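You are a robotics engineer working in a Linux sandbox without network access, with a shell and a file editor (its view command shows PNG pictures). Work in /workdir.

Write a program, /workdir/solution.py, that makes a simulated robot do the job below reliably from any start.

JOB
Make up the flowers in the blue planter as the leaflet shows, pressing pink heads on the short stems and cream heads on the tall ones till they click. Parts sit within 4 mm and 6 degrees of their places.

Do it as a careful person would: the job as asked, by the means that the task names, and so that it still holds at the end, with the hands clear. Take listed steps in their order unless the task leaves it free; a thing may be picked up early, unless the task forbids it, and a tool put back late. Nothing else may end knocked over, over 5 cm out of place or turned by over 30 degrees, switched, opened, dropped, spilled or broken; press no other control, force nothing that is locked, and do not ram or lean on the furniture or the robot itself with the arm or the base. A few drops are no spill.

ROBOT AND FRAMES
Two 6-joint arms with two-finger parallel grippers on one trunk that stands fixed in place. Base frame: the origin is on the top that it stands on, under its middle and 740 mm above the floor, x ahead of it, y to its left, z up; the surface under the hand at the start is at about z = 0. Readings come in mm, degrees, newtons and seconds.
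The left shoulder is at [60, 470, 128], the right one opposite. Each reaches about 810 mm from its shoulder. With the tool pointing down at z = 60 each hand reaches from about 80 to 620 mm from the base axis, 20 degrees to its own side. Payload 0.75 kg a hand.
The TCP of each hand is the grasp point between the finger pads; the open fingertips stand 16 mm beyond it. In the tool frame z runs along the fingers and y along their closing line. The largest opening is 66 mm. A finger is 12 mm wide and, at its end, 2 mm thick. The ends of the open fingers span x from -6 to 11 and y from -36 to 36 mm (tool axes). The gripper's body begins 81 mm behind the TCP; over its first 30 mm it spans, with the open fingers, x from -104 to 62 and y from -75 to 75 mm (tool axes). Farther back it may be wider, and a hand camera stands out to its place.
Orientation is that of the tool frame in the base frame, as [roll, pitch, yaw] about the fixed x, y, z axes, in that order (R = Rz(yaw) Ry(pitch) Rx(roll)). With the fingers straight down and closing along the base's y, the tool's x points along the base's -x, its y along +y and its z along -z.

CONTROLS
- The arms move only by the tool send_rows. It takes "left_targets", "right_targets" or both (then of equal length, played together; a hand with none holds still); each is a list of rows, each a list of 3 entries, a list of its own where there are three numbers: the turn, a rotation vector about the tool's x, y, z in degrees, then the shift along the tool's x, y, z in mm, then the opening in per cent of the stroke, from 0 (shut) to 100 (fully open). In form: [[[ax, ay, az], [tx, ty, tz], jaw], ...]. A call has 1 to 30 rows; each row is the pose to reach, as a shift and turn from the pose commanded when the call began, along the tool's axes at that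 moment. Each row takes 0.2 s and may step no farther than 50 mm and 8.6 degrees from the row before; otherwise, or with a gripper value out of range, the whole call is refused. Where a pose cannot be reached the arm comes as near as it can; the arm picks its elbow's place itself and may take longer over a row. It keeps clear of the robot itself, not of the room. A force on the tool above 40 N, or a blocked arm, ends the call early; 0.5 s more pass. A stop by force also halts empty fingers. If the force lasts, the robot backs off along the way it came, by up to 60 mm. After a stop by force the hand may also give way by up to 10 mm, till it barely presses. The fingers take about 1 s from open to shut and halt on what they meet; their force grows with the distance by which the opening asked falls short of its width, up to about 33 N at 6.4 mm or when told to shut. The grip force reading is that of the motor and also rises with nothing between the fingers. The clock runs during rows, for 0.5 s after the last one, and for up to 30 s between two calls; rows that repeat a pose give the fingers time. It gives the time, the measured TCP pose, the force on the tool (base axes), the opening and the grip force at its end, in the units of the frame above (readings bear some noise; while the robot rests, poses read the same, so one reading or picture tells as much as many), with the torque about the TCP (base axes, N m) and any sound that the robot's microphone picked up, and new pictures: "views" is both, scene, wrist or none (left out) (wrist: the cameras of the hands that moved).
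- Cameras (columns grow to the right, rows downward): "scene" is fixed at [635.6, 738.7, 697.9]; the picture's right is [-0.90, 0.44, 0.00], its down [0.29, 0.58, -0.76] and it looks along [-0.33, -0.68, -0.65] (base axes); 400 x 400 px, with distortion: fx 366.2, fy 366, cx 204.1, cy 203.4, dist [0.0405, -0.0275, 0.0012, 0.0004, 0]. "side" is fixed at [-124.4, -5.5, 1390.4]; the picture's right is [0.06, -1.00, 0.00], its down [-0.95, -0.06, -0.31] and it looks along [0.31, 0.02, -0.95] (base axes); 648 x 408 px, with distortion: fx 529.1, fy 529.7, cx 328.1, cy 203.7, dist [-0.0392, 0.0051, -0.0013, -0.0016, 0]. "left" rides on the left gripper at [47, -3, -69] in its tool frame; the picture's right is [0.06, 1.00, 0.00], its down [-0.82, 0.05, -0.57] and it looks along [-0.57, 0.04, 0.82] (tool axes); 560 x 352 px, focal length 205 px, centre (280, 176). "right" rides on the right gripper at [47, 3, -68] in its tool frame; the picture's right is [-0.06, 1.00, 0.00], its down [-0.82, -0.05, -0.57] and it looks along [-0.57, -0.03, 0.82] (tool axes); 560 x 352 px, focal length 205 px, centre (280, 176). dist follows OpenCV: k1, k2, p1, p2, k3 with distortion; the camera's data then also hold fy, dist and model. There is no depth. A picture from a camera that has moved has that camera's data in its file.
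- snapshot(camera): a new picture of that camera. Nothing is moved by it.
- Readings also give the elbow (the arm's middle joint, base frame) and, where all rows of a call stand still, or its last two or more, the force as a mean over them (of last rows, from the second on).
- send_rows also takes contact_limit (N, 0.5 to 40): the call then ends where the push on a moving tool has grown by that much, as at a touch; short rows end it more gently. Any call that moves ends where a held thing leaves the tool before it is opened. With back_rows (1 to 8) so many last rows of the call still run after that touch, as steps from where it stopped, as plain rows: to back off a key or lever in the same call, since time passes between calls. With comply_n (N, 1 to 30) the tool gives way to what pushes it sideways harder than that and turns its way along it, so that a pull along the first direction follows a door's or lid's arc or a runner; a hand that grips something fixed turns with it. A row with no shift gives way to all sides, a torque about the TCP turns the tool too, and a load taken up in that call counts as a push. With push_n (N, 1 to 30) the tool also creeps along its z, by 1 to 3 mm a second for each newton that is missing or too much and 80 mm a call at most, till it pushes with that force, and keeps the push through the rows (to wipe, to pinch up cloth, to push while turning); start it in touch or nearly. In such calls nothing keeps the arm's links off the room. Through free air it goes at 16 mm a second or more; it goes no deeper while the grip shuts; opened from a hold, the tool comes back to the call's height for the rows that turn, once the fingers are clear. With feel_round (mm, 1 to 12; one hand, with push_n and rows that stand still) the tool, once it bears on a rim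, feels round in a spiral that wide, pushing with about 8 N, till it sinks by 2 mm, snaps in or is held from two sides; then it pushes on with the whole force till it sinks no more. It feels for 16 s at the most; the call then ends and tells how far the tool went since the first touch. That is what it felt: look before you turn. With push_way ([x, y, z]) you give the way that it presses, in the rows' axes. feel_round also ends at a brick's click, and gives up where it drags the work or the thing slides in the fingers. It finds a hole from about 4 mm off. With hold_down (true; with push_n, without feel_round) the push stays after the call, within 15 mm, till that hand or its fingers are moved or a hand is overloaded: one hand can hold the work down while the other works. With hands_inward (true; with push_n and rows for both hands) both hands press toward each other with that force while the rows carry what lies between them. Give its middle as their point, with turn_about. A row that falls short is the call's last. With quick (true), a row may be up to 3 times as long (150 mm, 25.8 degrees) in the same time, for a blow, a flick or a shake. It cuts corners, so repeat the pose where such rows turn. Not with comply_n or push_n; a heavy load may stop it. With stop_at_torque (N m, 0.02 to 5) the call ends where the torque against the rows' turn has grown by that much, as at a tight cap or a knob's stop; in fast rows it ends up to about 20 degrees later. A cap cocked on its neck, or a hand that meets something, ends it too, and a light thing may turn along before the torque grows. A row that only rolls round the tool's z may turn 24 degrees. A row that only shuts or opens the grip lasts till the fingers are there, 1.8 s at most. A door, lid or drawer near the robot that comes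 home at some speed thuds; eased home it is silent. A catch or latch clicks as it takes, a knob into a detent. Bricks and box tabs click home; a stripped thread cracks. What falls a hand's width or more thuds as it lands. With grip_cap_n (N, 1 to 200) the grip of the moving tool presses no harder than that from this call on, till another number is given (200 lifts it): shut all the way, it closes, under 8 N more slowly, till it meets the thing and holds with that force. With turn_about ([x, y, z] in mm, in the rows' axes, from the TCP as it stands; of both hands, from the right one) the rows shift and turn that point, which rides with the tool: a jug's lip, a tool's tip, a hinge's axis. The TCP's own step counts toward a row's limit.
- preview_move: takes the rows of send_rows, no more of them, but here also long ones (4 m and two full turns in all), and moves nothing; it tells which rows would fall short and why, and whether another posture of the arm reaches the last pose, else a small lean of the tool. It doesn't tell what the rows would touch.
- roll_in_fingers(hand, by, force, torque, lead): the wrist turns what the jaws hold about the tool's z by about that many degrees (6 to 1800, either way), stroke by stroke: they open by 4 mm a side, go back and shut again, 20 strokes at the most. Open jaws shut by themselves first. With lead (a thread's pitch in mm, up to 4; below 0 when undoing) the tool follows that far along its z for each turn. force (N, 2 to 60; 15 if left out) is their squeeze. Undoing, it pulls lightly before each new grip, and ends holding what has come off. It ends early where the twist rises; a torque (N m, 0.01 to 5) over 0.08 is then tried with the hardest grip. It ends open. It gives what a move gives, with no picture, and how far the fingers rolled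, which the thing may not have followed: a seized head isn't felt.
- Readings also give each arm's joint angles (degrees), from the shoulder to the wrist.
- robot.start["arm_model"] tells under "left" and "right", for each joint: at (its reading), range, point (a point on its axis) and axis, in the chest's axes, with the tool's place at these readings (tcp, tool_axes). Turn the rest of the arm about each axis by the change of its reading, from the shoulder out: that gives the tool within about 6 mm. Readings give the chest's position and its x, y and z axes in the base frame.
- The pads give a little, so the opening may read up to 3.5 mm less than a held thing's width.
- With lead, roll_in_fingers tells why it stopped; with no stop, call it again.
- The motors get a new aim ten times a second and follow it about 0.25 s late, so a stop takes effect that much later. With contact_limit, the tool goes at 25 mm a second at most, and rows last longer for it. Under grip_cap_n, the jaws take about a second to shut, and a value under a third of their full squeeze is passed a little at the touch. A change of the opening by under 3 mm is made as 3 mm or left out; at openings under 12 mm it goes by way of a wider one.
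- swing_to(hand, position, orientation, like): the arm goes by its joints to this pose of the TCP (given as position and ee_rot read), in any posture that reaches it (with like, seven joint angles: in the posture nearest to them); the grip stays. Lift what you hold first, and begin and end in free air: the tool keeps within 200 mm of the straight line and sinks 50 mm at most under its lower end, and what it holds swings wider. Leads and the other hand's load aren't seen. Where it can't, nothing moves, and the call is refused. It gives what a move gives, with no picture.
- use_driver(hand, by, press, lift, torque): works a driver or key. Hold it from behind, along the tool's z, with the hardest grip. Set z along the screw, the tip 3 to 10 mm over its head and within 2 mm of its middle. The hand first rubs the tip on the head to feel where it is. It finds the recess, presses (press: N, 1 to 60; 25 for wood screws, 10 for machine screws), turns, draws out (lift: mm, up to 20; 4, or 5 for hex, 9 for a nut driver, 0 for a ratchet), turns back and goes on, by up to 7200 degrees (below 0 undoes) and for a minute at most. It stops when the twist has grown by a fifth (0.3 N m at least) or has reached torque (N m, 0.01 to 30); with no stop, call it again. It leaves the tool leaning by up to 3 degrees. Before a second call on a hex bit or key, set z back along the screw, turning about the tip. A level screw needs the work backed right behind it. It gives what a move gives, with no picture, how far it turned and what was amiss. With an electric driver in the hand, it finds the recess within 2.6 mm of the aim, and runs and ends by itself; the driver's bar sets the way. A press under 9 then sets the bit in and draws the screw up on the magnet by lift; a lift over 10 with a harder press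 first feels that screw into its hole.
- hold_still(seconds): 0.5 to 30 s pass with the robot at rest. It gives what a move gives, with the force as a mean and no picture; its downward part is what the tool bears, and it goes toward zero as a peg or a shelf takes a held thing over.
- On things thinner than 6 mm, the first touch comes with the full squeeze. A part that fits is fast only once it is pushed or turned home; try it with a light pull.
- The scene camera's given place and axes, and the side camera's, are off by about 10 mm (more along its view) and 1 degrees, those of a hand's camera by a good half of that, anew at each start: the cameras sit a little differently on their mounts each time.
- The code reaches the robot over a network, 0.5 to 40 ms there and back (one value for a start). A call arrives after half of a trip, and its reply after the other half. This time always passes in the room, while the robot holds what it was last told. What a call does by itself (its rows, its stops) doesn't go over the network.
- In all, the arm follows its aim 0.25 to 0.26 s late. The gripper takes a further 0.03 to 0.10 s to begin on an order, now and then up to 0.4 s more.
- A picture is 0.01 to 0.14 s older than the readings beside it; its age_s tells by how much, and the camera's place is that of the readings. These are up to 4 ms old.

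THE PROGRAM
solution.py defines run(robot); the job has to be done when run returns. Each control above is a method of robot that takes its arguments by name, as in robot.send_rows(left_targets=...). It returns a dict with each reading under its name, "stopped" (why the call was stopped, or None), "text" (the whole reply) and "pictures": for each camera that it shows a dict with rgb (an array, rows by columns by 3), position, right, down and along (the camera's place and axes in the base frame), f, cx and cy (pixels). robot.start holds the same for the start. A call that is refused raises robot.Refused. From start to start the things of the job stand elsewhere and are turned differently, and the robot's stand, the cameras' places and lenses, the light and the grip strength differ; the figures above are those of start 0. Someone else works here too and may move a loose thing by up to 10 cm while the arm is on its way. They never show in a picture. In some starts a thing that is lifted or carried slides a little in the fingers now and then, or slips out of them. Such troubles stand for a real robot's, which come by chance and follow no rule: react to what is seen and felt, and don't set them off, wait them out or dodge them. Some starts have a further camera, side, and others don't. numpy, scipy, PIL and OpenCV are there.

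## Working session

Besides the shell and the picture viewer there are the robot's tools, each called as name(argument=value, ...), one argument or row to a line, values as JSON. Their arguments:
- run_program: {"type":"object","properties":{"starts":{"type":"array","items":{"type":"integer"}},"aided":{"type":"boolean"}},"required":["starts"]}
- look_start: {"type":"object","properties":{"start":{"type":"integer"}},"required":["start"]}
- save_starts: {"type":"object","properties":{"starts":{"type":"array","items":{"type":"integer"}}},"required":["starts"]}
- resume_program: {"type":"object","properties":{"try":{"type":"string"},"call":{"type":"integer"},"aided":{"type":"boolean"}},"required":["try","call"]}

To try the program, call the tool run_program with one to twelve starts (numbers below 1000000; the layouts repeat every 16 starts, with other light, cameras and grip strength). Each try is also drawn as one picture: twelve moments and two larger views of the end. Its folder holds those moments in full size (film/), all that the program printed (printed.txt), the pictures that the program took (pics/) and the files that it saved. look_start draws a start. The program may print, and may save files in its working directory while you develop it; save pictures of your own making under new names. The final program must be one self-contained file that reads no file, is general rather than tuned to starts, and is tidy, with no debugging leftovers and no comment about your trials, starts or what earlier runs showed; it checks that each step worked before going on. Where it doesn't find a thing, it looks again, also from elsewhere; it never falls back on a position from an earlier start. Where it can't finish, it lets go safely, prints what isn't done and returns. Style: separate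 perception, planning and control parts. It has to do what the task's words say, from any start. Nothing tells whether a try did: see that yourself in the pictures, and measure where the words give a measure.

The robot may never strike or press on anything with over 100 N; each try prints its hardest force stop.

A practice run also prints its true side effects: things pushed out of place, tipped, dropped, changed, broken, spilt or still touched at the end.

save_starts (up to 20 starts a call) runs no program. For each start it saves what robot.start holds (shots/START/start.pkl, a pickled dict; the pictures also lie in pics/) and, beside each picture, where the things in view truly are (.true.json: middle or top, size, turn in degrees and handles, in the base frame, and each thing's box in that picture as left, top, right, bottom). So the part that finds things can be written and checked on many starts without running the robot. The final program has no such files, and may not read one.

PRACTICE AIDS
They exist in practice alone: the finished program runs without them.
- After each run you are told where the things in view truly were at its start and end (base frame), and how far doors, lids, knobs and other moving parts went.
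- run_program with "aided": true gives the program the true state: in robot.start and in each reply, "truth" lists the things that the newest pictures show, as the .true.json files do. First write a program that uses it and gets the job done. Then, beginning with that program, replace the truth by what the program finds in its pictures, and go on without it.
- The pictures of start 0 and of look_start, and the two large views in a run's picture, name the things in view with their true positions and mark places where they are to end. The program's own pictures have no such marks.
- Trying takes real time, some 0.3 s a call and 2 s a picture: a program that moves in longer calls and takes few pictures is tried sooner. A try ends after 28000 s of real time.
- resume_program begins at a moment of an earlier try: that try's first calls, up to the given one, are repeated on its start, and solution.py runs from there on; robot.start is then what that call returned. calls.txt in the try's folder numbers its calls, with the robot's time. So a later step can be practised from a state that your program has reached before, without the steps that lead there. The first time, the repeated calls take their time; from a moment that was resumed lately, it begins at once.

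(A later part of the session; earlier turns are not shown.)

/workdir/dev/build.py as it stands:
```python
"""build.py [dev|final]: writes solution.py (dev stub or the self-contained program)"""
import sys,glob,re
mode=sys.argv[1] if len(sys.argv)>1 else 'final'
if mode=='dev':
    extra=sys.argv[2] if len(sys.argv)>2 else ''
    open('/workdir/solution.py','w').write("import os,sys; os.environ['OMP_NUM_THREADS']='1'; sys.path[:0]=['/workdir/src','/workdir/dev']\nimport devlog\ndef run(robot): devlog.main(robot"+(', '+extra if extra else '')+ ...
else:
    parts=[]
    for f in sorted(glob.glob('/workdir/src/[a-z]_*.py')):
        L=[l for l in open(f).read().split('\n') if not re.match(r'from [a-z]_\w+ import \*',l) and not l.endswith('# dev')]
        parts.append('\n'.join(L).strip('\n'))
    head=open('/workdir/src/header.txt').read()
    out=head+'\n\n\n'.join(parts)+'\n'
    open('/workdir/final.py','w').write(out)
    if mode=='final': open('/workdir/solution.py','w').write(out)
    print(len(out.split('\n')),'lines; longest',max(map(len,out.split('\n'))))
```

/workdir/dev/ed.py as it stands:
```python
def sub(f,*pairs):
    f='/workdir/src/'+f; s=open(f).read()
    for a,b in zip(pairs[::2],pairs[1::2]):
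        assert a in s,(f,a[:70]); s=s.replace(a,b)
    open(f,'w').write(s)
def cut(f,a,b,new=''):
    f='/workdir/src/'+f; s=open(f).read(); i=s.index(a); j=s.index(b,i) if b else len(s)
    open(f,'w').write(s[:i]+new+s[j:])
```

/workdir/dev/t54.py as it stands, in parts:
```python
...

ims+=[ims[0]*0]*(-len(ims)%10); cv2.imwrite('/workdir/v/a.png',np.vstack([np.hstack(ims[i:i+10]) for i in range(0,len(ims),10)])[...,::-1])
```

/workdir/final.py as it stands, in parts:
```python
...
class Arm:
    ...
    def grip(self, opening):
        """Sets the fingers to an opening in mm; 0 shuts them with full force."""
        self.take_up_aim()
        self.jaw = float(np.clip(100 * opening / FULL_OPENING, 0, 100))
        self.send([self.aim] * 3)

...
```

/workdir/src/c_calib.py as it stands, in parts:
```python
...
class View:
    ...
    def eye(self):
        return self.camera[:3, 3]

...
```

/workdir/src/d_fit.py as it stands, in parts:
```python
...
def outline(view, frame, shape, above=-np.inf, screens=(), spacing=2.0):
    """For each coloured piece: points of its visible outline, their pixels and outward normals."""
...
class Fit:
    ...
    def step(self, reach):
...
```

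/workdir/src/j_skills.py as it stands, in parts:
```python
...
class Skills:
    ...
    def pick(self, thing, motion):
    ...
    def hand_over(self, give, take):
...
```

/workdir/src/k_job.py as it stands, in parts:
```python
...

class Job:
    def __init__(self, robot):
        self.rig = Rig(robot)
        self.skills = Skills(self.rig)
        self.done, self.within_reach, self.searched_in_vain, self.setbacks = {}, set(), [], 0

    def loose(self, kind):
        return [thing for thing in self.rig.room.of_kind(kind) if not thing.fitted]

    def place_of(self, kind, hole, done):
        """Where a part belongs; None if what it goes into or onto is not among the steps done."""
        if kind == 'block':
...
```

View /workdir/runs/035_start40/film.png

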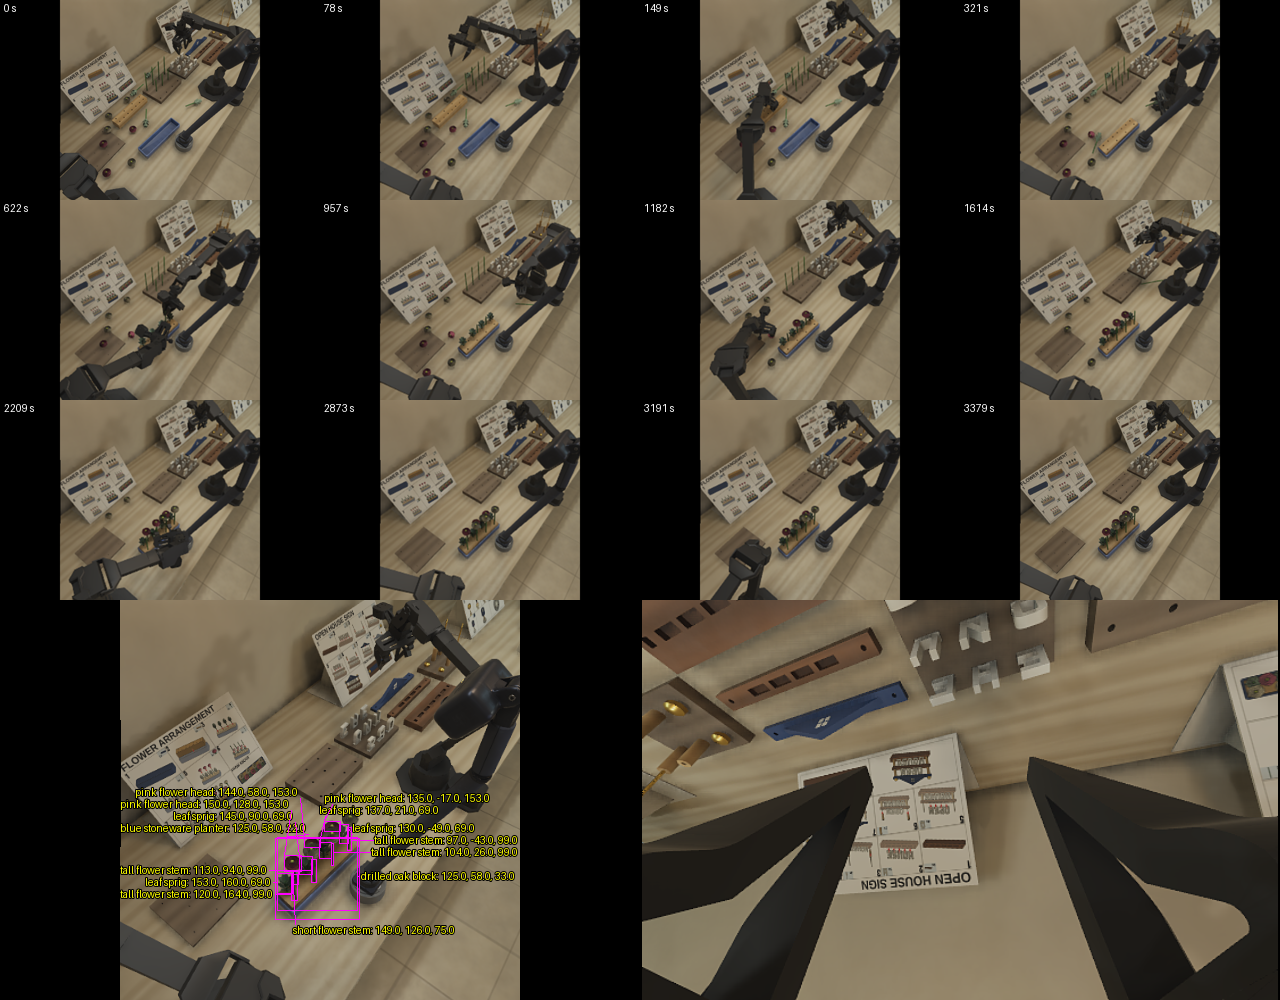

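```bash
cd /workdir && python dev/build.py final && cat src/header.txt && cat src/f_room.py; python -m pyflakes final.py 2>&1 | head; grep -n "log(\|show(\|open(\|pickle\|truth" final.py | head
```

```text
2799 lines; longest 120
"""Makes up the flowers in the blue planter as the leaflet shows.

The hand cameras first sweep the table; their pictures calibrate both arms and show where the parts
and the obstacles are. Each part is then picked up by one hand and led into its place while the other
hand's camera watches. The file goes from geometry and the parts' shapes through perception and
planning to control, and ends with the job's steps.
"""
from e_find import *
# ======================================================================================
# Perception: what else is in the room
# ======================================================================================

WORK_LOW, WORK_HIGH = np.array([-60.0, -600, 0]), np.array([800.0, 830, 200])
CELL = 5.0
PLAN = lattice([-300, -950, 0], [950, 950, 0], CELL)[:, :, 0]
CLUTTER_HEIGHT, SAFE_HEIGHT = 35.0, 270.0


class Footprint:
    """All that lies over some cells of the plan, up to a height."""

    def __init__(self, cells, height):
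        outside, inside = ndimage.distance_transform_edt(~cells), ndimage.distance_transform_edt(cells)
        self.apart = CELL * (outside - inside + cells - 0.5)
        self.low, self.high = np.full(3, -np.inf), np.array([np.inf, np.inf, height])

    def distance(self, points):
        cell = np.clip((points[:, :2] - PLAN[0, 0, :2]) / CELL + 0.5, 0, np.array(self.apart.shape) - 1).astype(int)
        out = np.c_[self.apart[cell[:, 0], cell[:, 1]], points[:, 2] - self.high[2]]
        return norm(np.maximum(out, 0)) + np.minimum(out.max(-1), 0)


def cells_round(points, margin):
    """The cells of the plan within a margin of the points' convex hull."""
    mask = np.ones(PLAN.shape[:2], np.uint8)
    corners = np.round((points[:, :2] - PLAN[0, 0, :2]) / CELL).astype(np.int32)
    cv2.fillConvexPoly(mask, cv2.convexHull(np.ascontiguousarray(corners[:, ::-1])), 0)
    return cv2.distanceTransform(mask, cv2.DIST_L2, 5) * CELL <= margin


def bare_table(views):
    """The cells of the plan that look like the table in most pictures."""
    seen = []
    for view in views:
        pixels = view.project(PLAN)[0]
        tint = sample(cv2.GaussianBlur(np.dstack(tints(view)), (0, 0), 1), pixels) / np.float32([0.2, 0.045, 0.09])
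        seen.append(np.where(sample(open_mask(view), pixels)[..., None] > 0, tint, np.inf).astype(np.float16))
        view.cache.pop('tints')
    seen = np.sort(seen, 0)
    count = np.isfinite(seen).sum(0, keepdims=True)
    usual = np.nan_to_num(np.take_along_axis(seen, count // 2 * (count > 1), 0)[0].astype(float), posinf=99)
    x, y = (PLAN[..., 0] - 300) / 500, PLAN[..., 1] / 850
    terms = np.stack([x ** i * y ** j for i in range(4) for j in range(4 - i)], -1)
    core = np.hypot(x, y) < 0.6
    bare = core & (norm(usual) < 1.3)
    for _ in range(6):
        shading = terms @ np.linalg.lstsq(terms[bare], usual[bare], rcond=None)[0]
        labels = ndimage.label(ndimage.binary_opening(norm(usual - shading) < 1, np.ones((3, 3))))[0]
        bare = np.isin(labels, labels[core & (labels > 0)])
    return bare


def feature_cloud(views):
    """Points in space for all features that two pictures agree on."""
    points = []
    for a, b in itertools.combinations(views, 2):
        pairs = match(a, b)
        rays = np.stack([a.rays(features(a)[0][pairs[:, 0]]), b.rays(features(b)[0][pairs[:, 1]])], 1)
        eyes = np.broadcast_to([a.eye, b.eye], rays.shape)
        met = meet(eyes, rays)
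        sharp = (rays[:, 0] * rays[:, 1]).sum(1) < np.cos(8 * DEG)
        points.append(met[sharp & (norm(unit(met[:, None] - eyes) - rays).max(1) < 0.003)])
    return np.vstack(points)


def largest_cluster(points, gap):
    near = cKDTree(points).query_pairs(gap, output_type='ndarray')
    labels = connected_components(coo_matrix((np.ones(len(near)), near.T), (len(points),) * 2))[1]
    return labels == np.bincount(labels).argmax()


def find_sheets(cloud):
    """Solids for the printed sheets that stand on the table, each folded like a tent."""
    points = np.unique(np.round(cloud[(cloud[:, 2] > 60) & (cloud[:, 2] < 400)] / 5), axis=0) * 5
    chance, sheets = np.random.default_rng(0), []
    while len(points) > 40:
        first = chance.integers(len(points), size=400)
        near = cKDTree(points).query(points[first], 40)[1]
        a, b, c = points[first], points[near[:, 25]], points[near[:, 39]]
        normals = unit(np.cross(b - a, c - a))
        on_plane = (np.abs(normals @ points.T - (normals * a).sum(1)[:, None]) < 6) & (norm(normals) > 0.5)[:, None]
        members = np.flatnonzero(on_plane[on_plane.sum(1).argmax()])
        for _ in range(3):
            members = members[largest_cluster(points[members], 50)]
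            middle = points[members].mean(0)
            normal = np.linalg.svd(points[members] - middle, full_matrices=False)[2][-1]
            face, members = points[members], np.flatnonzero(np.abs((points - middle) @ normal) < 6)
        if len(face) < 40:
            break
        level = unit(np.cross(UP, normal))
        axes = np.c_[level, np.cross(normal, level), normal]
        local = (face - middle) @ axes
        low, high = local.min(0) * [1, 1, 0.5] - [20, 100, 0], local.max(0) * [1, 1, 0.5] + [20, 20, 0]
        front = pose(middle + axes @ (low + high) / 2, axes)
        ridge = pose(middle + high[1] * axes[:, 1] + (low + high)[0] / 2 * level)
        back = ridge @ pose(rotation=axis_turn(2, np.pi)) @ inverse(ridge) @ front
        sheets += [Solid(frame, (high - low) / 2) for frame in (front, back)]
        points = points[clearance(sheets, points, 30) > 25]
    return sheets


def find_rack(stems, was):
    """The frame of the rack in which upright stems stand, as near as may be to where it was; None if unclear."""
    feet = np.array([stem.at(25) * [1, 1, 0] for stem in stems])
    best, best_score = None, min(len(stems), 6) - 0.5 if was is not None else 5.5
    for a, b in itertools.combinations(range(len(stems)), 2):
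        for hole_a, hole_b in itertools.product(RACK_HOLES[stems[a].kind], RACK_HOLES[stems[b].kind]):
            axes = axis_turn(2, bearing(feet[b] - feet[a]) - bearing(hole_b - hole_a))
            frame = pose((feet[a] + feet[b] - axes @ (hole_a + hole_b)) / 2, axes)
            misses = np.array([norm(carry(frame, RACK_HOLES[stem.kind]) - foot).min()
                               for stem, foot in zip(stems, feet)])
            score = (misses < 6).sum() - np.minimum(misses, 6).mean() / 100
            if was is not None:
                score -= np.dot(pose_gap(frame, was), [1e-3, 0.1])
            if score > best_score:
                best, best_score = frame, score
    return best


class Room:
    """The parts, and everything else that the arms have to keep clear of."""

    # The robot's own post, which leans back, with its foot and its head, and the plates under the arms.
    TRUNK = [Solid(pose([-78, 0, 310], axis_turn(1, -18 * DEG)), [0, 0, 270], 26),
             Solid(pose([0, 0, 20]), [0, 0, 35], 47), Solid(pose([-125, 0, 650]), [45, 20, 50], 30),
             *(Solid(pose(shoulder(hand) * [1, 1, 0]), [78, 78, 8], 14) for hand in SIDE)]

    def __init__(self, views):
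        self.things, self.rack, self.clutter, self.unknown = [], None, None, None
        self.sheets = find_sheets(feature_cloud(views))
        self.covered = ndimage.binary_opening(~bare_table(views), np.ones((7, 7)))

    def may_hold_part(self, points):
        return (clearance(self.sheets, points, 20) > 12) & (norm(points[:, :2]) > 50)

    def mark_out(self):
        """Tells the parts from the clutter, and the work area round them from the unknown beyond it."""
        racked = [thing for thing in self.things if 'stem' in thing.kind and thing.axis[2] > 0.9 and not thing.fitted]
        rack = find_rack(racked, self.rack)
        if rack is not None:
            self.rack = rack
            self.covered &= ~cells_round(carry(rack, RACK_SIZE * lattice([-0.5] * 3, [0.5] * 3, 1).reshape(-1, 3)), 20)
        for thing in self.things:
            if thing not in racked:
                self.covered &= ~cells_round(thing.corners, 15)
        self.covered = ndimage.binary_opening(self.covered, np.ones((6, 6)))
        if racked and rack is None:
            self.covered |= cells_round(np.array([thing.at(0) for thing in racked]), 28)
        corners = np.vstack([thing.corners for thing in self.things] + [[shoulder(hand) for hand in SIDE]])
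        known = cells_round(corners, 190) & (PLAN[..., 0] < max(corners[:, 0].max() + 35, 620)) | (PLAN[..., 0] < 300)
        self.clutter, self.unknown = Footprint(self.covered, CLUTTER_HEIGHT), Footprint(~known, SAFE_HEIGHT)

    def solids(self, skip=()):
        """Everything but the table and the clutter."""
        rack = [] if self.rack is None else [Solid(shifted(self.rack, RACK_SIZE * UP / 2), RACK_SIZE / 2)]
        return (self.TRUNK + self.sheets + rack + [self.unknown]
                + [solid for thing in self.things if thing not in skip for solid in thing.solids()])

    def of_kind(self, kind):
        return [thing for thing in self.things if thing.kind == kind]

    def arrangement(self):
        """The planter and all that has been fitted into it."""
        return [thing for thing in self.things if thing.fitted or thing.kind == 'planter']

    def move_arrangement(self, thing, frame):
        """Moves the whole arrangement so that one of its parts gets this frame."""
        change = frame @ np.linalg.inv(thing.frame)
        for member in self.arrangement():
            member.frame = change @ member.frame

    def take_in(self, views, low, high, in_hand=()):
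        """Finds anew the loose parts whose middles lie in a box of space; in_hand names the kinds that are held."""
        def inside(thing):
            return np.all((thing.middle[:2] > low[:2]) & (thing.middle[:2] < high[:2]))

        evidence = Evidence(views)
        seated = any(block.fitted for block in self.of_kind('block'))
        for kind in ('block',) if seated else ('planter', 'block'):
            known = self.of_kind(kind)
            if kind in in_hand or known and not inside(known[0]):
                continue
            found = find_box(evidence, kind, low - 150, high + 150, seated)
            if found and known and known[0] in self.arrangement():
                self.move_arrangement(known[0], laid_level(found.frame, known[0].frame))
            elif found or kind == 'block' and not seated:
                self.things = [thing for thing in self.things if thing not in known] + [found] * bool(found)
        self.things = [thing for thing in self.things
                       if thing.fitted or thing.kind in ('planter', 'block') or not inside(thing)]
        for thing in self.things:
            if thing.kind not in ('planter', 'block'):
                evidence.explain(thing)
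        for found in find_small_parts(evidence, low, high, self.may_hold_part):
            if not any(found.same_as(thing) for thing in self.things):
                self.things.append(found)


def laid_level(frame, like):
    """The frame, level and at the height of another, and turned half round if that is more like it."""
    angle = bearing(like[:3, 0]) + wrap(bearing(frame[:3, 0]) - bearing(like[:3, 0]), np.pi)
    return pose([*frame[:2, 3], like[2, 3]], axis_turn(2, angle))
python3.13: No module named pyflakes
657:        red, green, blue = cv2.split(np.log(smooth / view.model.table_colour.astype(np.float32) + 0.06))
732:        drop = amount[:, :-6] * norm(np.log((rgb[:, :-6] + 20) / (rgb[:, 6:] + 20))) / 0.4
```

```bash
cd /workdir && python - <<'E'
import ast,re,collections
src=open('final.py').read(); t=ast.parse(src)
names=collections.Counter(re.findall(r'[A-Za-z_]\w*',src))
defs=[]
for n in ast.walk(t):
    if isinstance(n,(ast.FunctionDef,ast.ClassDef)): defs.append(n.name)
for n in t.body:
    if isinstance(n,ast.Assign):
        for x in ast.walk(n):
            if isinstance(x,ast.Name) and isinstance(x.ctx,ast.Store): defs.append(x.id)
    if isinstance(n,(ast.Import,ast.ImportFrom)):
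        defs+= [(a.asname or a.name).split('.')[0] for a in n.names]
print('unused',[d for d in set(defs) if names[d]<2 and not d.startswith('__')])
top=collections.Counter(n.name for n in t.body if isinstance(n,(ast.FunctionDef,ast.ClassDef)))
print('dups',[k for k,v in top.items() if v>1])
print('no doc',[n.name for n in ast.walk(t) if isinstance(n,(ast.FunctionDef,ast.ClassDef)) and not ast.get_docstring(n) and n.end_lineno-n.lineno>12])
print('long',[(n.name,n.end_lineno-n.lineno) for n in ast.walk(t) if isinstance(n,ast.FunctionDef) and n.end_lineno-n.lineno>45])
E
grep -n "#" final.py | grep -v "====" | cut -c1-150
```

```text
unused ['on_level', 'least_squares']
dups []
no doc ['Job', 'step', 'pick', 'hand_over']
long []
24:# Geometry and kinematics (mm, radians; a pose is a 4 x 4 matrix)
241:# Cross-sections of a finger: z, lowest x, highest x, and its two faces' distances from the pad.
245:# Balls (x, y, z, radius) that cover the gripper's body, the forearm and the upper arm.
308:# The parts. Each one's frame has its origin at the foot and its z toward the top.
373:# Off the table, a cream bowl may be seen against anything.
376:# Swollen boxes (middle, half sizes, radius) that fill each part.
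439:# Perception: cameras and their calibration
616:# Perception: colours, and fitting a part's outline to pictures
748:    SWELL = 0.6  # By so many pixels, blur may push the whole outline out or in.
813:# Perception: finding the parts
1080:# How a held part may have slipped, the likeliest first: how unlikely that is, its swivel between the fingers
1081:# (degrees), and its slides along itself and toward the fingertips (mm).
1095:        # A bowl may sit askew in any way, but a picture only tells its turn about the line of sight.
1182:# Perception: what else is in the room
1305:    # The robot's own post, which leans back, with its foot and its head, and the plates under the arms.
1387:# Planning
1392:# Finger openings on the way to a part (usual, and where room is tight), and what shut fingers read round it.
1396:# The stations of a motion, as (back along the fingers, up) from the pose in which the part is gripped.
1501:        # The robot keeps its hand off its body by its own readings; that limit needs little margin.
1527:            # The clutter may be no more than a shadow, so it never rules a grip out.
1815:# Control: one arm
1850:        # What the fingers hold, in the tool frame, and how many more tries it is worth in this grip.
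1852:        # The postures that it has gone through since it was last parked.
2038:# Control: both arms in the room, and looking about with their cameras
2041:# Postures (of the left arm) from which the cameras see all of the table, high above anything on it.
2213:# Control: handling the parts
2217:# By family of parts: the ranges and slopes from which to watch one go in, and the spots to be seen round its seat.
2221:# How well (mm) the seat has to be measured before a part is led in.
2532:            # Unless the stem's tip shows in its place again, the stem has come up with the head.
2557:# The job, in the leaflet's order
2564:# Setbacks, and what pictures without the expected content may cause in the numerical work.
```

```bash
cd /workdir && grep -n "on_level\|least_squares" src/*.py dev/*.py | cut -c1-160 | head -20; sed -n 1,25p src/a_geom.py; grep -n -B2 -A8 "def on_level" src/*.py; cat src/j_skills.py
```

```text
src/a_geom.py:9:from scipy.optimize import least_squares
src/c_calib.py:43:    def on_level(self, pixels, z):
dev/ba0.py:3:from scipy.optimize import least_squares
dev/fit0.py:3:from scipy.optimize import least_squares
dev/fit0.py:46:    s=least_squares(res,np.zeros(7+2*per),loss='soft_l1',max_nfev=12)
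dev/t2.py:10:        p=v.on_level(ce[k],50)
dev/t21.py:7:        w=np.clip((330/v.project(v.on_level(px,30))[1])**2,.1,1)*open_mask(v)
import collections
import contextlib
import functools
import itertools

import cv2
import numpy as np
from scipy import ndimage
from scipy.optimize import least_squares
from scipy.sparse import coo_matrix
from scipy.sparse.csgraph import connected_components, dijkstra
from scipy.spatial import cKDTree
from scipy.spatial.distance import cdist
from scipy.spatial.transform import Rotation
from devlog import log, show  # dev

# ======================================================================================
# Geometry and kinematics (mm, radians; a pose is a 4 x 4 matrix)
# ======================================================================================

DEG = np.pi / 180
EX, EY, UP = np.eye(3)
SIDE = {'left': 1.0, 'right': -1.0}
OTHER = {'left': 'right', 'right': 'left'}
JOINT_LOW = np.array([-170, -100, 27, -171, -102, -171]) * DEG
src/c_calib.py-41-        return unit(self.local_rays(pixels) @ self.camera[:3, :3].T)
src/c_calib.py-42-
src/c_calib.py:43:    def on_level(self, pixels, z):
src/c_calib.py-44-        """Where the pixels' rays meet the level z; far away if they point upward."""
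src/c_calib.py-45-        rays = self.rays(pixels)
src/c_calib.py-46-        return self.eye + rays * ((z - self.eye[2]) / np.minimum(rays[..., 2], -1e-3))[..., None]
src/c_calib.py-47-
src/c_calib.py-48-
src/c_calib.py-49-def meet(eyes, rays):
src/c_calib.py-50-    """The point nearest to several rays."""
src/c_calib.py-51-    across = np.eye(3) - rays[..., :, None] * rays[..., None, :]
from i_rig import *
# ======================================================================================
# Control: handling the parts
# ======================================================================================

ROD_DEPTH, TRIES_PER_GRIP = 25.0, 4
# By family of parts: the ranges and slopes from which to watch one go in, and the spots to be seen round its seat.
WATCH = {'block': ((250, 300, 380, 480), (22, 32, 42), np.array([[x, 0, 5] for x in (-130, -60, 60, 130)])),
         'head': ((135, 165, 210, 280, 380), (10, 2, 20, 32), np.outer([-6, 0, 6, 14], UP)),
         **dict.fromkeys(('sprig', 'stem'), ((165, 200, 260, 340, 450), (33, 24, 45), np.outer([1, 12, 30, 55], UP)))}
# How well (mm) the seat has to be measured before a part is led in.
AIM_WITHIN = {'block': 1.3, 'sprig': 1.2, 'stem': 1.2, 'head': 0.7}


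def backed(tool, by):
    return shifted(tool, -by * tool[:3, 2])


def has_slipped(held, grip):
    """Whether a held part sits so differently from a planned grip that the plan no longer holds."""
    slide = carry(inverse(held.frame), GRIP_POINT) - carry(grip.tool, GRIP_POINT)
    return abs(slide[2]) > 6 or held.axis @ grip.tool[2, :3] < np.cos(10 * DEG)


class Place:
    """Where a part belongs: on a base, at a seat given in the base's frame, sunk in by a depth."""

    def __init__(self, kind, base, seat, depth):
        self.kind, self.base, self.seat, self.depth = kind, base, np.array(seat, float), depth

    @property
    def frame(self):
        return self.base.frame @ pose(self.seat - self.depth * UP)

    def goal(self):
        """A rod is let go part way in, and slides home by itself; the block had better not be turned round."""
        early = self.depth - ROD_DEPTH if self.base.kind == 'block' else 0
        return Goal(shifted(self.frame, early * UP) @ spins_for(self.kind), True,
                    np.array([0, 4]) if self.kind == 'block' else 0)

    def holds(self, part):
        """Whether a part is believed to be in this place."""
        return part.kind == self.kind and part.axis[2] > 0.99 and norm(part.at(0) - self.frame[:3, 3]) < 6

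    def settle(self, part):
        """Takes it that a part is in this place."""
        part.frame = laid_level(self.frame, pose(self.frame[:3, 3], part.frame[:3, :3]))
        part.fitted = True
        return part


class Skills:
    """Picks parts up, hands them over, puts them down and fits them; a step that fails raises a setback."""

    def __init__(self, rig):
        self.rig = rig

    @property
    def room(self):
        return self.rig.room

    @contextlib.contextmanager
    def way_out(self, arm, opening, tool=None):
        """After a setback at close quarters, a hand that holds nothing opens and goes back to a pose."""
        tool = arm.tool if tool is None else tool
        try:
            yield
        except Setback:
            if not arm.held:
                arm.grip(opening)
                arm.go_straight(tool, 8)
            raise

    def confirm(self, arm, thing, reach):
        """Refines where a loose thing is, by the camera of the hand that goes for it; a setback if it isn't there."""
        fit = refit_thing(thing, arm.look(), reach, self.rig.screens([thing]))
        log('confirm', thing.kind, round(fit.agreement, 2), len(fit.hits), fit.moved[:3], fit.moved[3:] / DEG)  # dev
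        show('confirm', *[(view, fit.frame, fit) for view in fit.views])  # dev
        if fit.agreement < LEAST_AGREEMENT:
            raise Setback(f'the {thing.kind} is not where it was', thing.middle)
        thing.frame = fit.frame
        thing.settled()

    @staticmethod
    def close_on(arm, thing, grasp, where=None):
        """Moves in the last bit and shuts the fingers."""
        arm.creep(np.zeros(3), grasp[:3, 3], grasp[:3, 2])
        if (grasp[:3, 3] - arm.tool[:3, 3]) @ grasp[:3, 2] > 4:
            raise Setback(f'the fingers did not get round the {thing.kind}', where)
        part = inverse(arm.tool) @ thing.frame
        arm.grip(0)
        log('closed', arm.opening, arm.link.reply[arm.hand + '_finger_force'], between_pads(thing.kind, part)[:3, 3], between_pads(thing.kind, part)[:3, 2])  # dev
        if not is_held_width(thing.kind, arm.opening):
            raise Setback(f'the fingers did not shut on the {thing.kind}', where)
        arm.held, arm.tries_left = Thing(thing.kind, between_pads(thing.kind, part)), TRIES_PER_GRIP

    def pick(self, thing, motion):
        rig, arm = self.rig, self.rig.arms[motion.hand]
        rig.park(rig.other(arm))
        rig.move(arm, motion.postures[0])
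        self.confirm(arm, thing, 7)
        arm.grip(motion.opening)
        with self.way_out(arm, motion.opening):
            for back in (30, 9):
                motion = rig.planner.adjusted_pick(thing, motion)
                grasp = arm.model.tool(motion.postures[AT_PART])
                if motion.cost > WORST_COST or pose_gap(grasp, arm.tool)[1] > 35 * DEG:
                    raise Setback(f'the {thing.kind} lies otherwise than it seemed')
                rig.slide(arm, backed(grasp, back), 8)
                self.confirm(arm, thing, 4)
            self.close_on(arm, thing, grasp, thing.middle)
            self.room.things.remove(thing)
            lifted = arm.go_straight(shifted(arm.tool, PICK_WAY[-1][1] * UP), 8)
            rig.check_hold(arm)
            if not lifted:
                self.let_go(arm)
                raise Setback(f'the {thing.kind} could not be lifted', thing.middle)

    def let_go(self, arm):
        """Opens the fingers; gives the part as it was let go."""
        part, arm.held = Thing(arm.held.kind, arm.tool @ arm.held.frame), None
        arm.grip(OPENING[family(part.kind)][1])
        self.room.things.append(part)
        return part

    @staticmethod
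    def draw_back(arm):
        arm.go_straight(backed(arm.tool, PLACE_WAY[-1][0]), 8)

    def hand_over(self, give, take):
        rig = self.rig
        giver, taker = rig.arms[give.hand], rig.arms[take.hand]
        rig.park(taker)
        rig.move(giver, give.postures[-1])
        taker.grip(take.opening)
        rig.move(taker, take.postures[0])
        seen = Thing(giver.held.kind, giver.held.frame)
        with self.way_out(taker, take.opening):
            for back in (30, 9):
                view = taker.look()
                rig.check_hold(giver)
                fit = find_held(seen, giver.hand, view, rig.screens((), [giver]), False)
                if fit is None:
                    raise Setback(f'the {seen.kind} is not to be seen in the fingers')
                log('handover', round(fit.agreement, 2), len(fit.hits), fit.moved[:3], fit.moved[3:] / DEG)  # dev
                show('handover', (view, giver.tool @ fit.frame, fit))  # dev
                seen.frame, giver.held.frame = fit.frame, between_pads(seen.kind, fit.frame)
                if has_slipped(giver.held, give.grip):
                    raise Setback(f'the {seen.kind} has slipped in the fingers')
                part = Thing(seen.kind, giver.tool @ fit.frame)
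                grasps = part.frame @ spins_for(part.kind, 2) @ take.grip.tool
                grasp = min(grasps, key=lambda tool: pose_gap(tool, taker.tool)[1])
                rig.slide(taker, backed(grasp, back), 8)
            self.close_on(taker, part, grasp)
        giver.held = None
        giver.grip(give.opening)
        giver.go_straight(backed(giver.tool, HANDOVER_WAY[0][0]), 8)
        rig.check_hold(taker)
        rig.park(giver)

    def put_down(self, motion):
        """Sets the held part down on the table; gives the part."""
        rig, arm = self.rig, self.rig.arms[motion.hand]
        rig.park(rig.other(arm))
        rig.move(arm, motion.postures[0])
        down = arm.model.tool(motion.postures[AT_PART])
        with self.way_out(arm, motion.opening):
            rig.slide(arm, shifted(down, 12 * UP), 8)
        arm.creep(np.zeros(3), down[:3, 3] - 2 * UP, -UP, 2.0, 4.0)
        part = self.let_go(arm).settled()
        self.draw_back(arm)
        return part

    def lower_and_release(self, arm):
        """Lets the held part down where the hand is, for want of a better way to be rid of it."""
        start, (centres, radii) = arm.tool, arm.model.balls(arm.q, arm.opening, arm.load)
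        arm.go_straight(shifted(start, -(centres[:, 2] - radii - 4).min() * UP), 5, contact_limit=15)
        self.let_go(arm)
        arm.go_straight(start, 8)

    def fit(self, place, motion):
        """Brings the held part to its place and fits it there; gives the part."""
        rig, arm = self.rig, self.rig.arms[motion.hand]
        watcher = rig.other(arm)
        rig.park(watcher)
        rig.move(arm, motion.postures[0])
        level, home = arm.tool[2, 3], True
        try:
            gauge = self.line_up(arm, watcher, place, motion.grip)
            if place.kind == 'block':
                self.seat_block(arm, place, gauge)
            elif 'head' in place.kind:
                home = self.press_head(arm, watcher, place, gauge)
            else:
                self.insert_rod(arm, gauge)
        except Setback:
            if arm.held:
                arm.go_straight(shifted(arm.tool, max(level - arm.tool[2, 3], 0) * UP), 6)
            else:
                arm.grip(motion.opening)
                self.draw_back(arm)
            raise
        part = place.settle(self.let_go(arm))
        part.home = home
        self.draw_back(arm)
        return part

    def measure(self, arm, watcher, place, gauge):
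        """Takes a picture into the gauge; gives which of 'part' and 'base' it failed to show."""
        view, screens = watcher.look(), self.rig.screens([place.base], [arm])
        self.rig.check_hold(arm)
        part = find_held(gauge.part, arm.hand, view, screens + gauge.base.solids(), True)
        held = Thing(place.kind, arm.tool @ (part or gauge.part).frame)
        base = find_base(gauge.base, place.seat, view, screens + held.solids())
        log('gauge', *[fit and (round(fit.agreement, 2), len(fit.hits), round(fit.end_seen(end), 2)) for fit, end in ((part, 0), (base, place.seat[2]))])  # dev
        show('gauge', (view, held.frame, part or Fit(SHAPES[place.kind], held.frame, [], [1] * 6)), (view, (base or gauge.base).frame, base or Fit(SHAPES[place.base.kind], held.frame, [], [1] * 6)))  # dev
        if part and base:
            gauge.add(view.eye, part, base)
            arm.held.frame = between_pads(place.kind, part.frame)
        return [name for name, fit in (('part', part), ('base', base)) if not fit]

    def line_up(self, arm, watcher, place, grip):
        """Brings the part's foot just above its seat, watched from two sides by the other hand's camera."""
        rig, gauge, unseen = self.rig, Gauge(arm.held, place.base, place.seat), []
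        ranges, slopes, spots = WATCH[family(place.kind)]
        seat, spots = carry(place.base.frame, place.seat), carry(place.base.frame, place.seat + spots)
        green = [solid for thing in self.room.things if thing is not place.base
                 and family(thing.kind) in ('sprig', 'stem') for solid in thing.solids()]
        sight = Sight(spots, ranges, slopes, [place.base], green * (place.kind != 'block'))
        if place.kind == 'block':
            sight.used.append(carry(place.base.frame, 300 * EX))
        for _ in range(5):
            first = gauge.last is None
            sight.points = np.vstack([spots] + [carry(arm.tool, arm.held.at(5))] * first)
            if not rig.turn_to(watcher, sight):
                break
            eye, missing = carry(watcher.tool, watcher.model.mount[:3, 3]), self.measure(arm, watcher, place, gauge)
            if missing:
                unseen += missing
                sight.useless.append(eye)
                if first and unseen.count('base') > 1:
                    break
                continue
            sight.used = [eye] + sight.used * (not first)
            if has_slipped(arm.held, grip):
                raise Setback(f'the {place.kind} has slipped in the fingers')
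            if first:
                rig.slide(arm, gauge.over_seat(arm.tool, 24), 8)
                rig.slide(arm, gauge.over_seat(arm.tool, 14), 5)
                if 'head' in place.kind:
                    self.measure(arm, watcher, place, gauge)
            elif gauge.spread < AIM_WITHIN[family(place.kind)]:
                break
        if gauge.last is None and 'base' in unseen:
            raise Setback(f'the {place.base.kind} is not where it was', seat)
        if gauge.spread > 2 * AIM_WITHIN[family(place.kind)]:
            raise Setback(f'the {place.kind} and its place cannot be seen well')
        drift = (carry(gauge.base.frame, place.seat) - seat) * [0.4, 0.4, 0]
        self.room.move_arrangement(place.base, shifted(place.base.frame, drift))
        rig.slide(arm, gauge.over_seat(arm.tool, 10), 4)
        return gauge

    def find_opening(self, arm, gauge, depth, resistance):
        """Lowers the foot so far into its seat; where it lands on the rim, feels round for the opening."""
        arm.creep(gauge.foot, gauge.goal + 2.5 * UP, -UP, 2.5)
        arm.creep(gauge.foot, gauge.goal - depth * UP, -UP, 1.5, resistance)
        if gauge.depth(arm.tool) < depth - 2:
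            log('feeling at', gauge.depth(arm.tool), gauge.goal - carry(arm.tool, gauge.foot))  # dev
            above = gauge.goal + (1.5 - gauge.depth(arm.tool)) * UP
            arm.relax()
            self.rig.slide(arm, shifted(arm.tool, above + 3 * UP - carry(arm.tool, gauge.foot)), 2)
            arm.creep(gauge.foot, above, -UP, 1.5, resistance)
            arm.push_down(5, feel_round=5)
        self.rig.check_hold(arm)

    def sink(self, arm, gauge, depth):
        """Lowers a part that has entered its seat straight down to a depth; gives by how much it falls short."""
        to_go = depth - gauge.depth(arm.tool)
        if to_go < -4:
            self.rig.slide(arm, shifted(arm.tool, -to_go * UP), 5)
        elif gauge.depth(arm.tool) > 3.5:
            arm.creep(gauge.foot, carry(arm.tool, gauge.foot) - to_go * UP, -UP, 4.5, 8.0)
        log('depth', gauge.depth(arm.tool))  # dev
        self.rig.check_hold(arm)
        return depth - gauge.depth(arm.tool)

    def seat_block(self, arm, place, gauge):
        """If one end catches on the rim, the block swivels; it is then drawn lengthwise till that end drops in."""
        self.find_opening(arm, gauge, 8, 6.0)
        short = self.sink(arm, gauge, place.depth + 3)
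        for way in (gauge.base.frame[:3, 0], -gauge.base.frame[:3, 0]):
            if 7 < short < place.depth - 5:
                arm.relax()
                self.rig.slide(arm, shifted(arm.tool, 7 * UP), 3)
                arm.creep(gauge.foot, gauge.goal + 9 * way - gauge.depth(arm.tool) * UP, way)
                short = self.sink(arm, gauge, place.depth + 3)
        if short > 7:
            raise Setback('the block did not go into the planter')
        self.room.move_arrangement(place.base, shifted(place.base.frame, gauge.aside(arm.tool) * 0.7))

    def insert_rod(self, arm, gauge):
        self.find_opening(arm, gauge, 5, 4.0)
        if self.sink(arm, gauge, ROD_DEPTH) > 6:
            raise Setback(f'the {arm.held.kind} did not go into its hole')

    def press(self, arm, gauge, least):
        """Presses the head ever harder; true at its click. Gives up if it is held up above the least depth."""
        link, free = self.rig.link, arm.force[2]
        clicks = link.clicks
        arm.creep(gauge.foot, gauge.goal - 2.5 * UP, -UP, 1.2, 4.0, 0.75)
        for _ in range(18):
            log('      press', round(arm.force[2] - free, 1), round(gauge.depth(arm.tool), 1))  # dev
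            if link.clicks > clicks or arm.force[2] - free > 9 and gauge.depth(arm.tool) < least:
                break
            if not arm.lean(-(4 if arm.force[2] < 34 else 14) * UP):
                break
        return link.clicks > clicks

    def press_head(self, arm, watcher, place, gauge):
        """Presses the head onto its stem; true if it clicked, false if it is on but did not."""
        arm.creep(gauge.foot, gauge.goal + 4.5 * UP, -UP, 2.0)
        self.measure(arm, watcher, place, gauge)
        clicked = self.press(arm, gauge, 1.6)
        if not clicked:
            before = gauge.depth(arm.tool)
            arm.relax()
            if gauge.depth(arm.tool) > before + 1.5:
                clicked = self.press(arm, gauge, 1.6)
        if not clicked:
            arm.relax()
            self.rig.slide(arm, shifted(arm.tool, (gauge.depth(arm.tool) + 14) * UP), 4)
            # Unless the stem's tip shows in its place again, the stem has come up with the head.
            if self.measure(arm, watcher, place, gauge) == ['base']:
                clicked = self.press(arm, gauge, -np.inf)
        entered = clicked or gauge.depth(arm.tool) > 3
        arm.relax()
        if not entered:
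            self.rig.check_hold(arm)
            raise Setback(f'the {place.kind} missed its stem')
        return clicked

    def check_fitted(self, part, watcher):
        """Looks whether a part sits in its place, from a second side if the first doesn't bear that out."""
        rig = self.rig
        screens = rig.screens([part], [rig.other(watcher)])
        view = watcher.look()
        verdicts = [shows_part(view, part, screens)]
        spot = part.at(min(60, LENGTH[part.kind] / 2 + 15))
        sight = Sight(spot[None], (200, 260, 340, 450), (30, 15, 45), [part])
        sight.useless.append(view.eye)
        if not verdicts[0] and rig.turn_to(watcher, sight):
            verdicts.append(shows_part(watcher.look(), part, screens))
        return any(verdicts) or False not in verdicts
```

```bash
cd /workdir/dev && grep -n "def step" -A16 ../src/*.py | head -40; python - <<'E'
from ed import *
sub('a_geom.py',"from scipy.optimize import least_squares\n","")
sub('c_calib.py','''
    def on_level(self, pixels, z):
        """Where the pixels' rays meet the level z; far away if they point upward."""
        rays = self.rays(pixels)
        return self.eye + rays * ((z - self.eye[2]) / np.minimum(rays[..., 2], -1e-3))[..., None]
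''','')
sub('j_skills.py',"""    def pick(self, thing, motion):
""",'''    def pick(self, thing, motion):
        """Takes a loose thing and lifts it, looking at it again and again on the way in."""
''',"""    def hand_over(self, give, take):
""",'''    def hand_over(self, give, take):
        """Passes the held part to the other hand, whose camera leads it to its grip."""
''')
sub('k_job.py',"""class Job:
""",'''class Job:
    """Fills the places one by one, recovers from setbacks, and checks the result."""

''')
E
sed -n 36,48p ../src/c_calib.py; ls ../shots; ls ../shots/3/pics
```

```text
../src/d_fit.py:154:    def step(self, reach):
../src/d_fit.py-155-        frame, axes, found = self.carrier @ self.frame, self.carrier[:3, :3] @ self.axes, []
../src/d_fit.py-156-        pivot = carry(self.carrier, self.pivot + self.axes @ self.moved[:3])
../src/d_fit.py-157-        for view in self.views:
../src/d_fit.py-158-            for piece, points, pixels, normals in outline(view, frame, self.shape, self.above, self.screens):
../src/d_fit.py-159-                depth = view.project(points)[1]
../src/d_fit.py-160-                reaches = np.maximum([reach, 0], 0.6 * piece.roughness)
../src/d_fit.py-161-                span, near = np.clip(reaches * view.focal / depth.mean(), 1.5, 30)
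../src/d_fit.py-162-                miss, clearness = find_edges(view, piece.colour, pixels, normals, span)
../src/d_fit.py-163-                noise = np.hypot(0.7 * span, piece.roughness * view.focal / depth)
../src/d_fit.py-164-                away = -(normals * (pixels - view.centre)).sum(1)
../src/d_fit.py-165-                slope = np.c_[view.focal * normals, away] / depth[:, None] @ view.camera[:3, :3].T
../src/d_fit.py-166-                found.append((np.c_[slope @ axes, np.cross(points - pivot, slope) @ axes] * self.spread, miss,
../src/d_fit.py-167-                              clearness / (1 + (1.6 * miss / span) ** 2) ** 2 / noise ** 2,
../src/d_fit.py-168-                              clearness * (np.abs(miss) < near), carry(inverse(frame), points)[:, 2],
../src/d_fit.py-169-                              (unit(slope) @ frame[:3, 2]) ** 2, np.full(len(miss), piece.colour)))
../src/d_fit.py-170-        if not found:
    def local_rays(self, pixels):
        flat = (np.asarray(pixels, float) - self.centre) / self.focal
        return np.concatenate([flat, np.ones_like(flat[..., :1])], -1)

    def rays(self, pixels):
        return unit(self.local_rays(pixels) @ self.camera[:3, :3].T)


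def meet(eyes, rays):
    """The point nearest to several rays."""
    across = np.eye(3) - rays[..., :, None] * rays[..., None, :]
    return np.linalg.solve(across.sum(-3) + 1e-9 * np.eye(3), (across @ eyes[..., None]).sum(-3))[..., 0]

0
1
10
11
12
13
14
15
2
3
4
5
6
7
8
9
000_left.json
000_left.png
000_left.true.json
000_right.json
000_right.png
000_right.true.json
000_scene.json
000_scene.png
000_scene.true.json
000_side.json
000_side.png
000_side.true.json
```

```bash
cd /workdir/dev && sed -n 170,190p ../src/d_fit.py; python - <<'E'
from ed import *
sub('d_fit.py',"""    def step(self, reach):
""",'''    def step(self, reach):
        """Moves the part toward the edges that are found within a reach (mm) of its outline."""
''')
import cv2,numpy as np
ims=[cv2.imread(f'/workdir/shots/{n}/pics/000_scene.png')[40:300,0:260] for n in range(16)]
ims=[cv2.resize(i,None,fx=1.4,fy=1.4,interpolation=cv2.INTER_CUBIC) for i in ims]
cv2.imwrite('/workdir/v/a.png',np.vstack([np.hstack(ims[i:i+4]) for i in range(0,16,4)]))
E
cd ..; python dev/build.py final; python -c "import solution"
```

```text
        if not found:
            self.agreement, (self.hits, self.heights, self.endwise, self.colours) = 0.0, np.zeros((4, 0))
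            return
        rows, misses, weights, self.hits, self.heights, self.endwise, self.colours = map(np.concatenate, zip(*found))
        rows = np.c_[rows, np.full(len(rows), self.SWELL)]
        doubt = np.linalg.inv(rows.T @ (rows * weights[:, None]) + np.eye(7))[:6]
        self.moved += self.spread * (doubt @ (rows.T @ (weights * misses) - np.r_[self.moved / self.spread, 0]))
        spin = turn(self.axes @ self.moved[3:])
        self.frame = pose(self.pivot + self.axes @ self.moved[:3] - spin @ self.pivot, spin) @ self.first
        self.agreement = self.hits.mean()
        self.doubt = doubt[:, :6] * np.outer(self.spread, self.spread)

    @property
    def evenness(self):
        """The agreement, with each colour counting alike."""
        return np.mean([self.hits[self.colours == colour].mean() for colour in set(self.colours)] or 0)

    def end_seen(self, height):
        """How well (0 to 1) the pictures bear out that the part ends at this height."""
        weight = self.endwise * (np.abs(self.heights - height) < 2.5)
        return weight @ self.hits / (weight.sum() + 0.1)
2798 lines; longest 120
```

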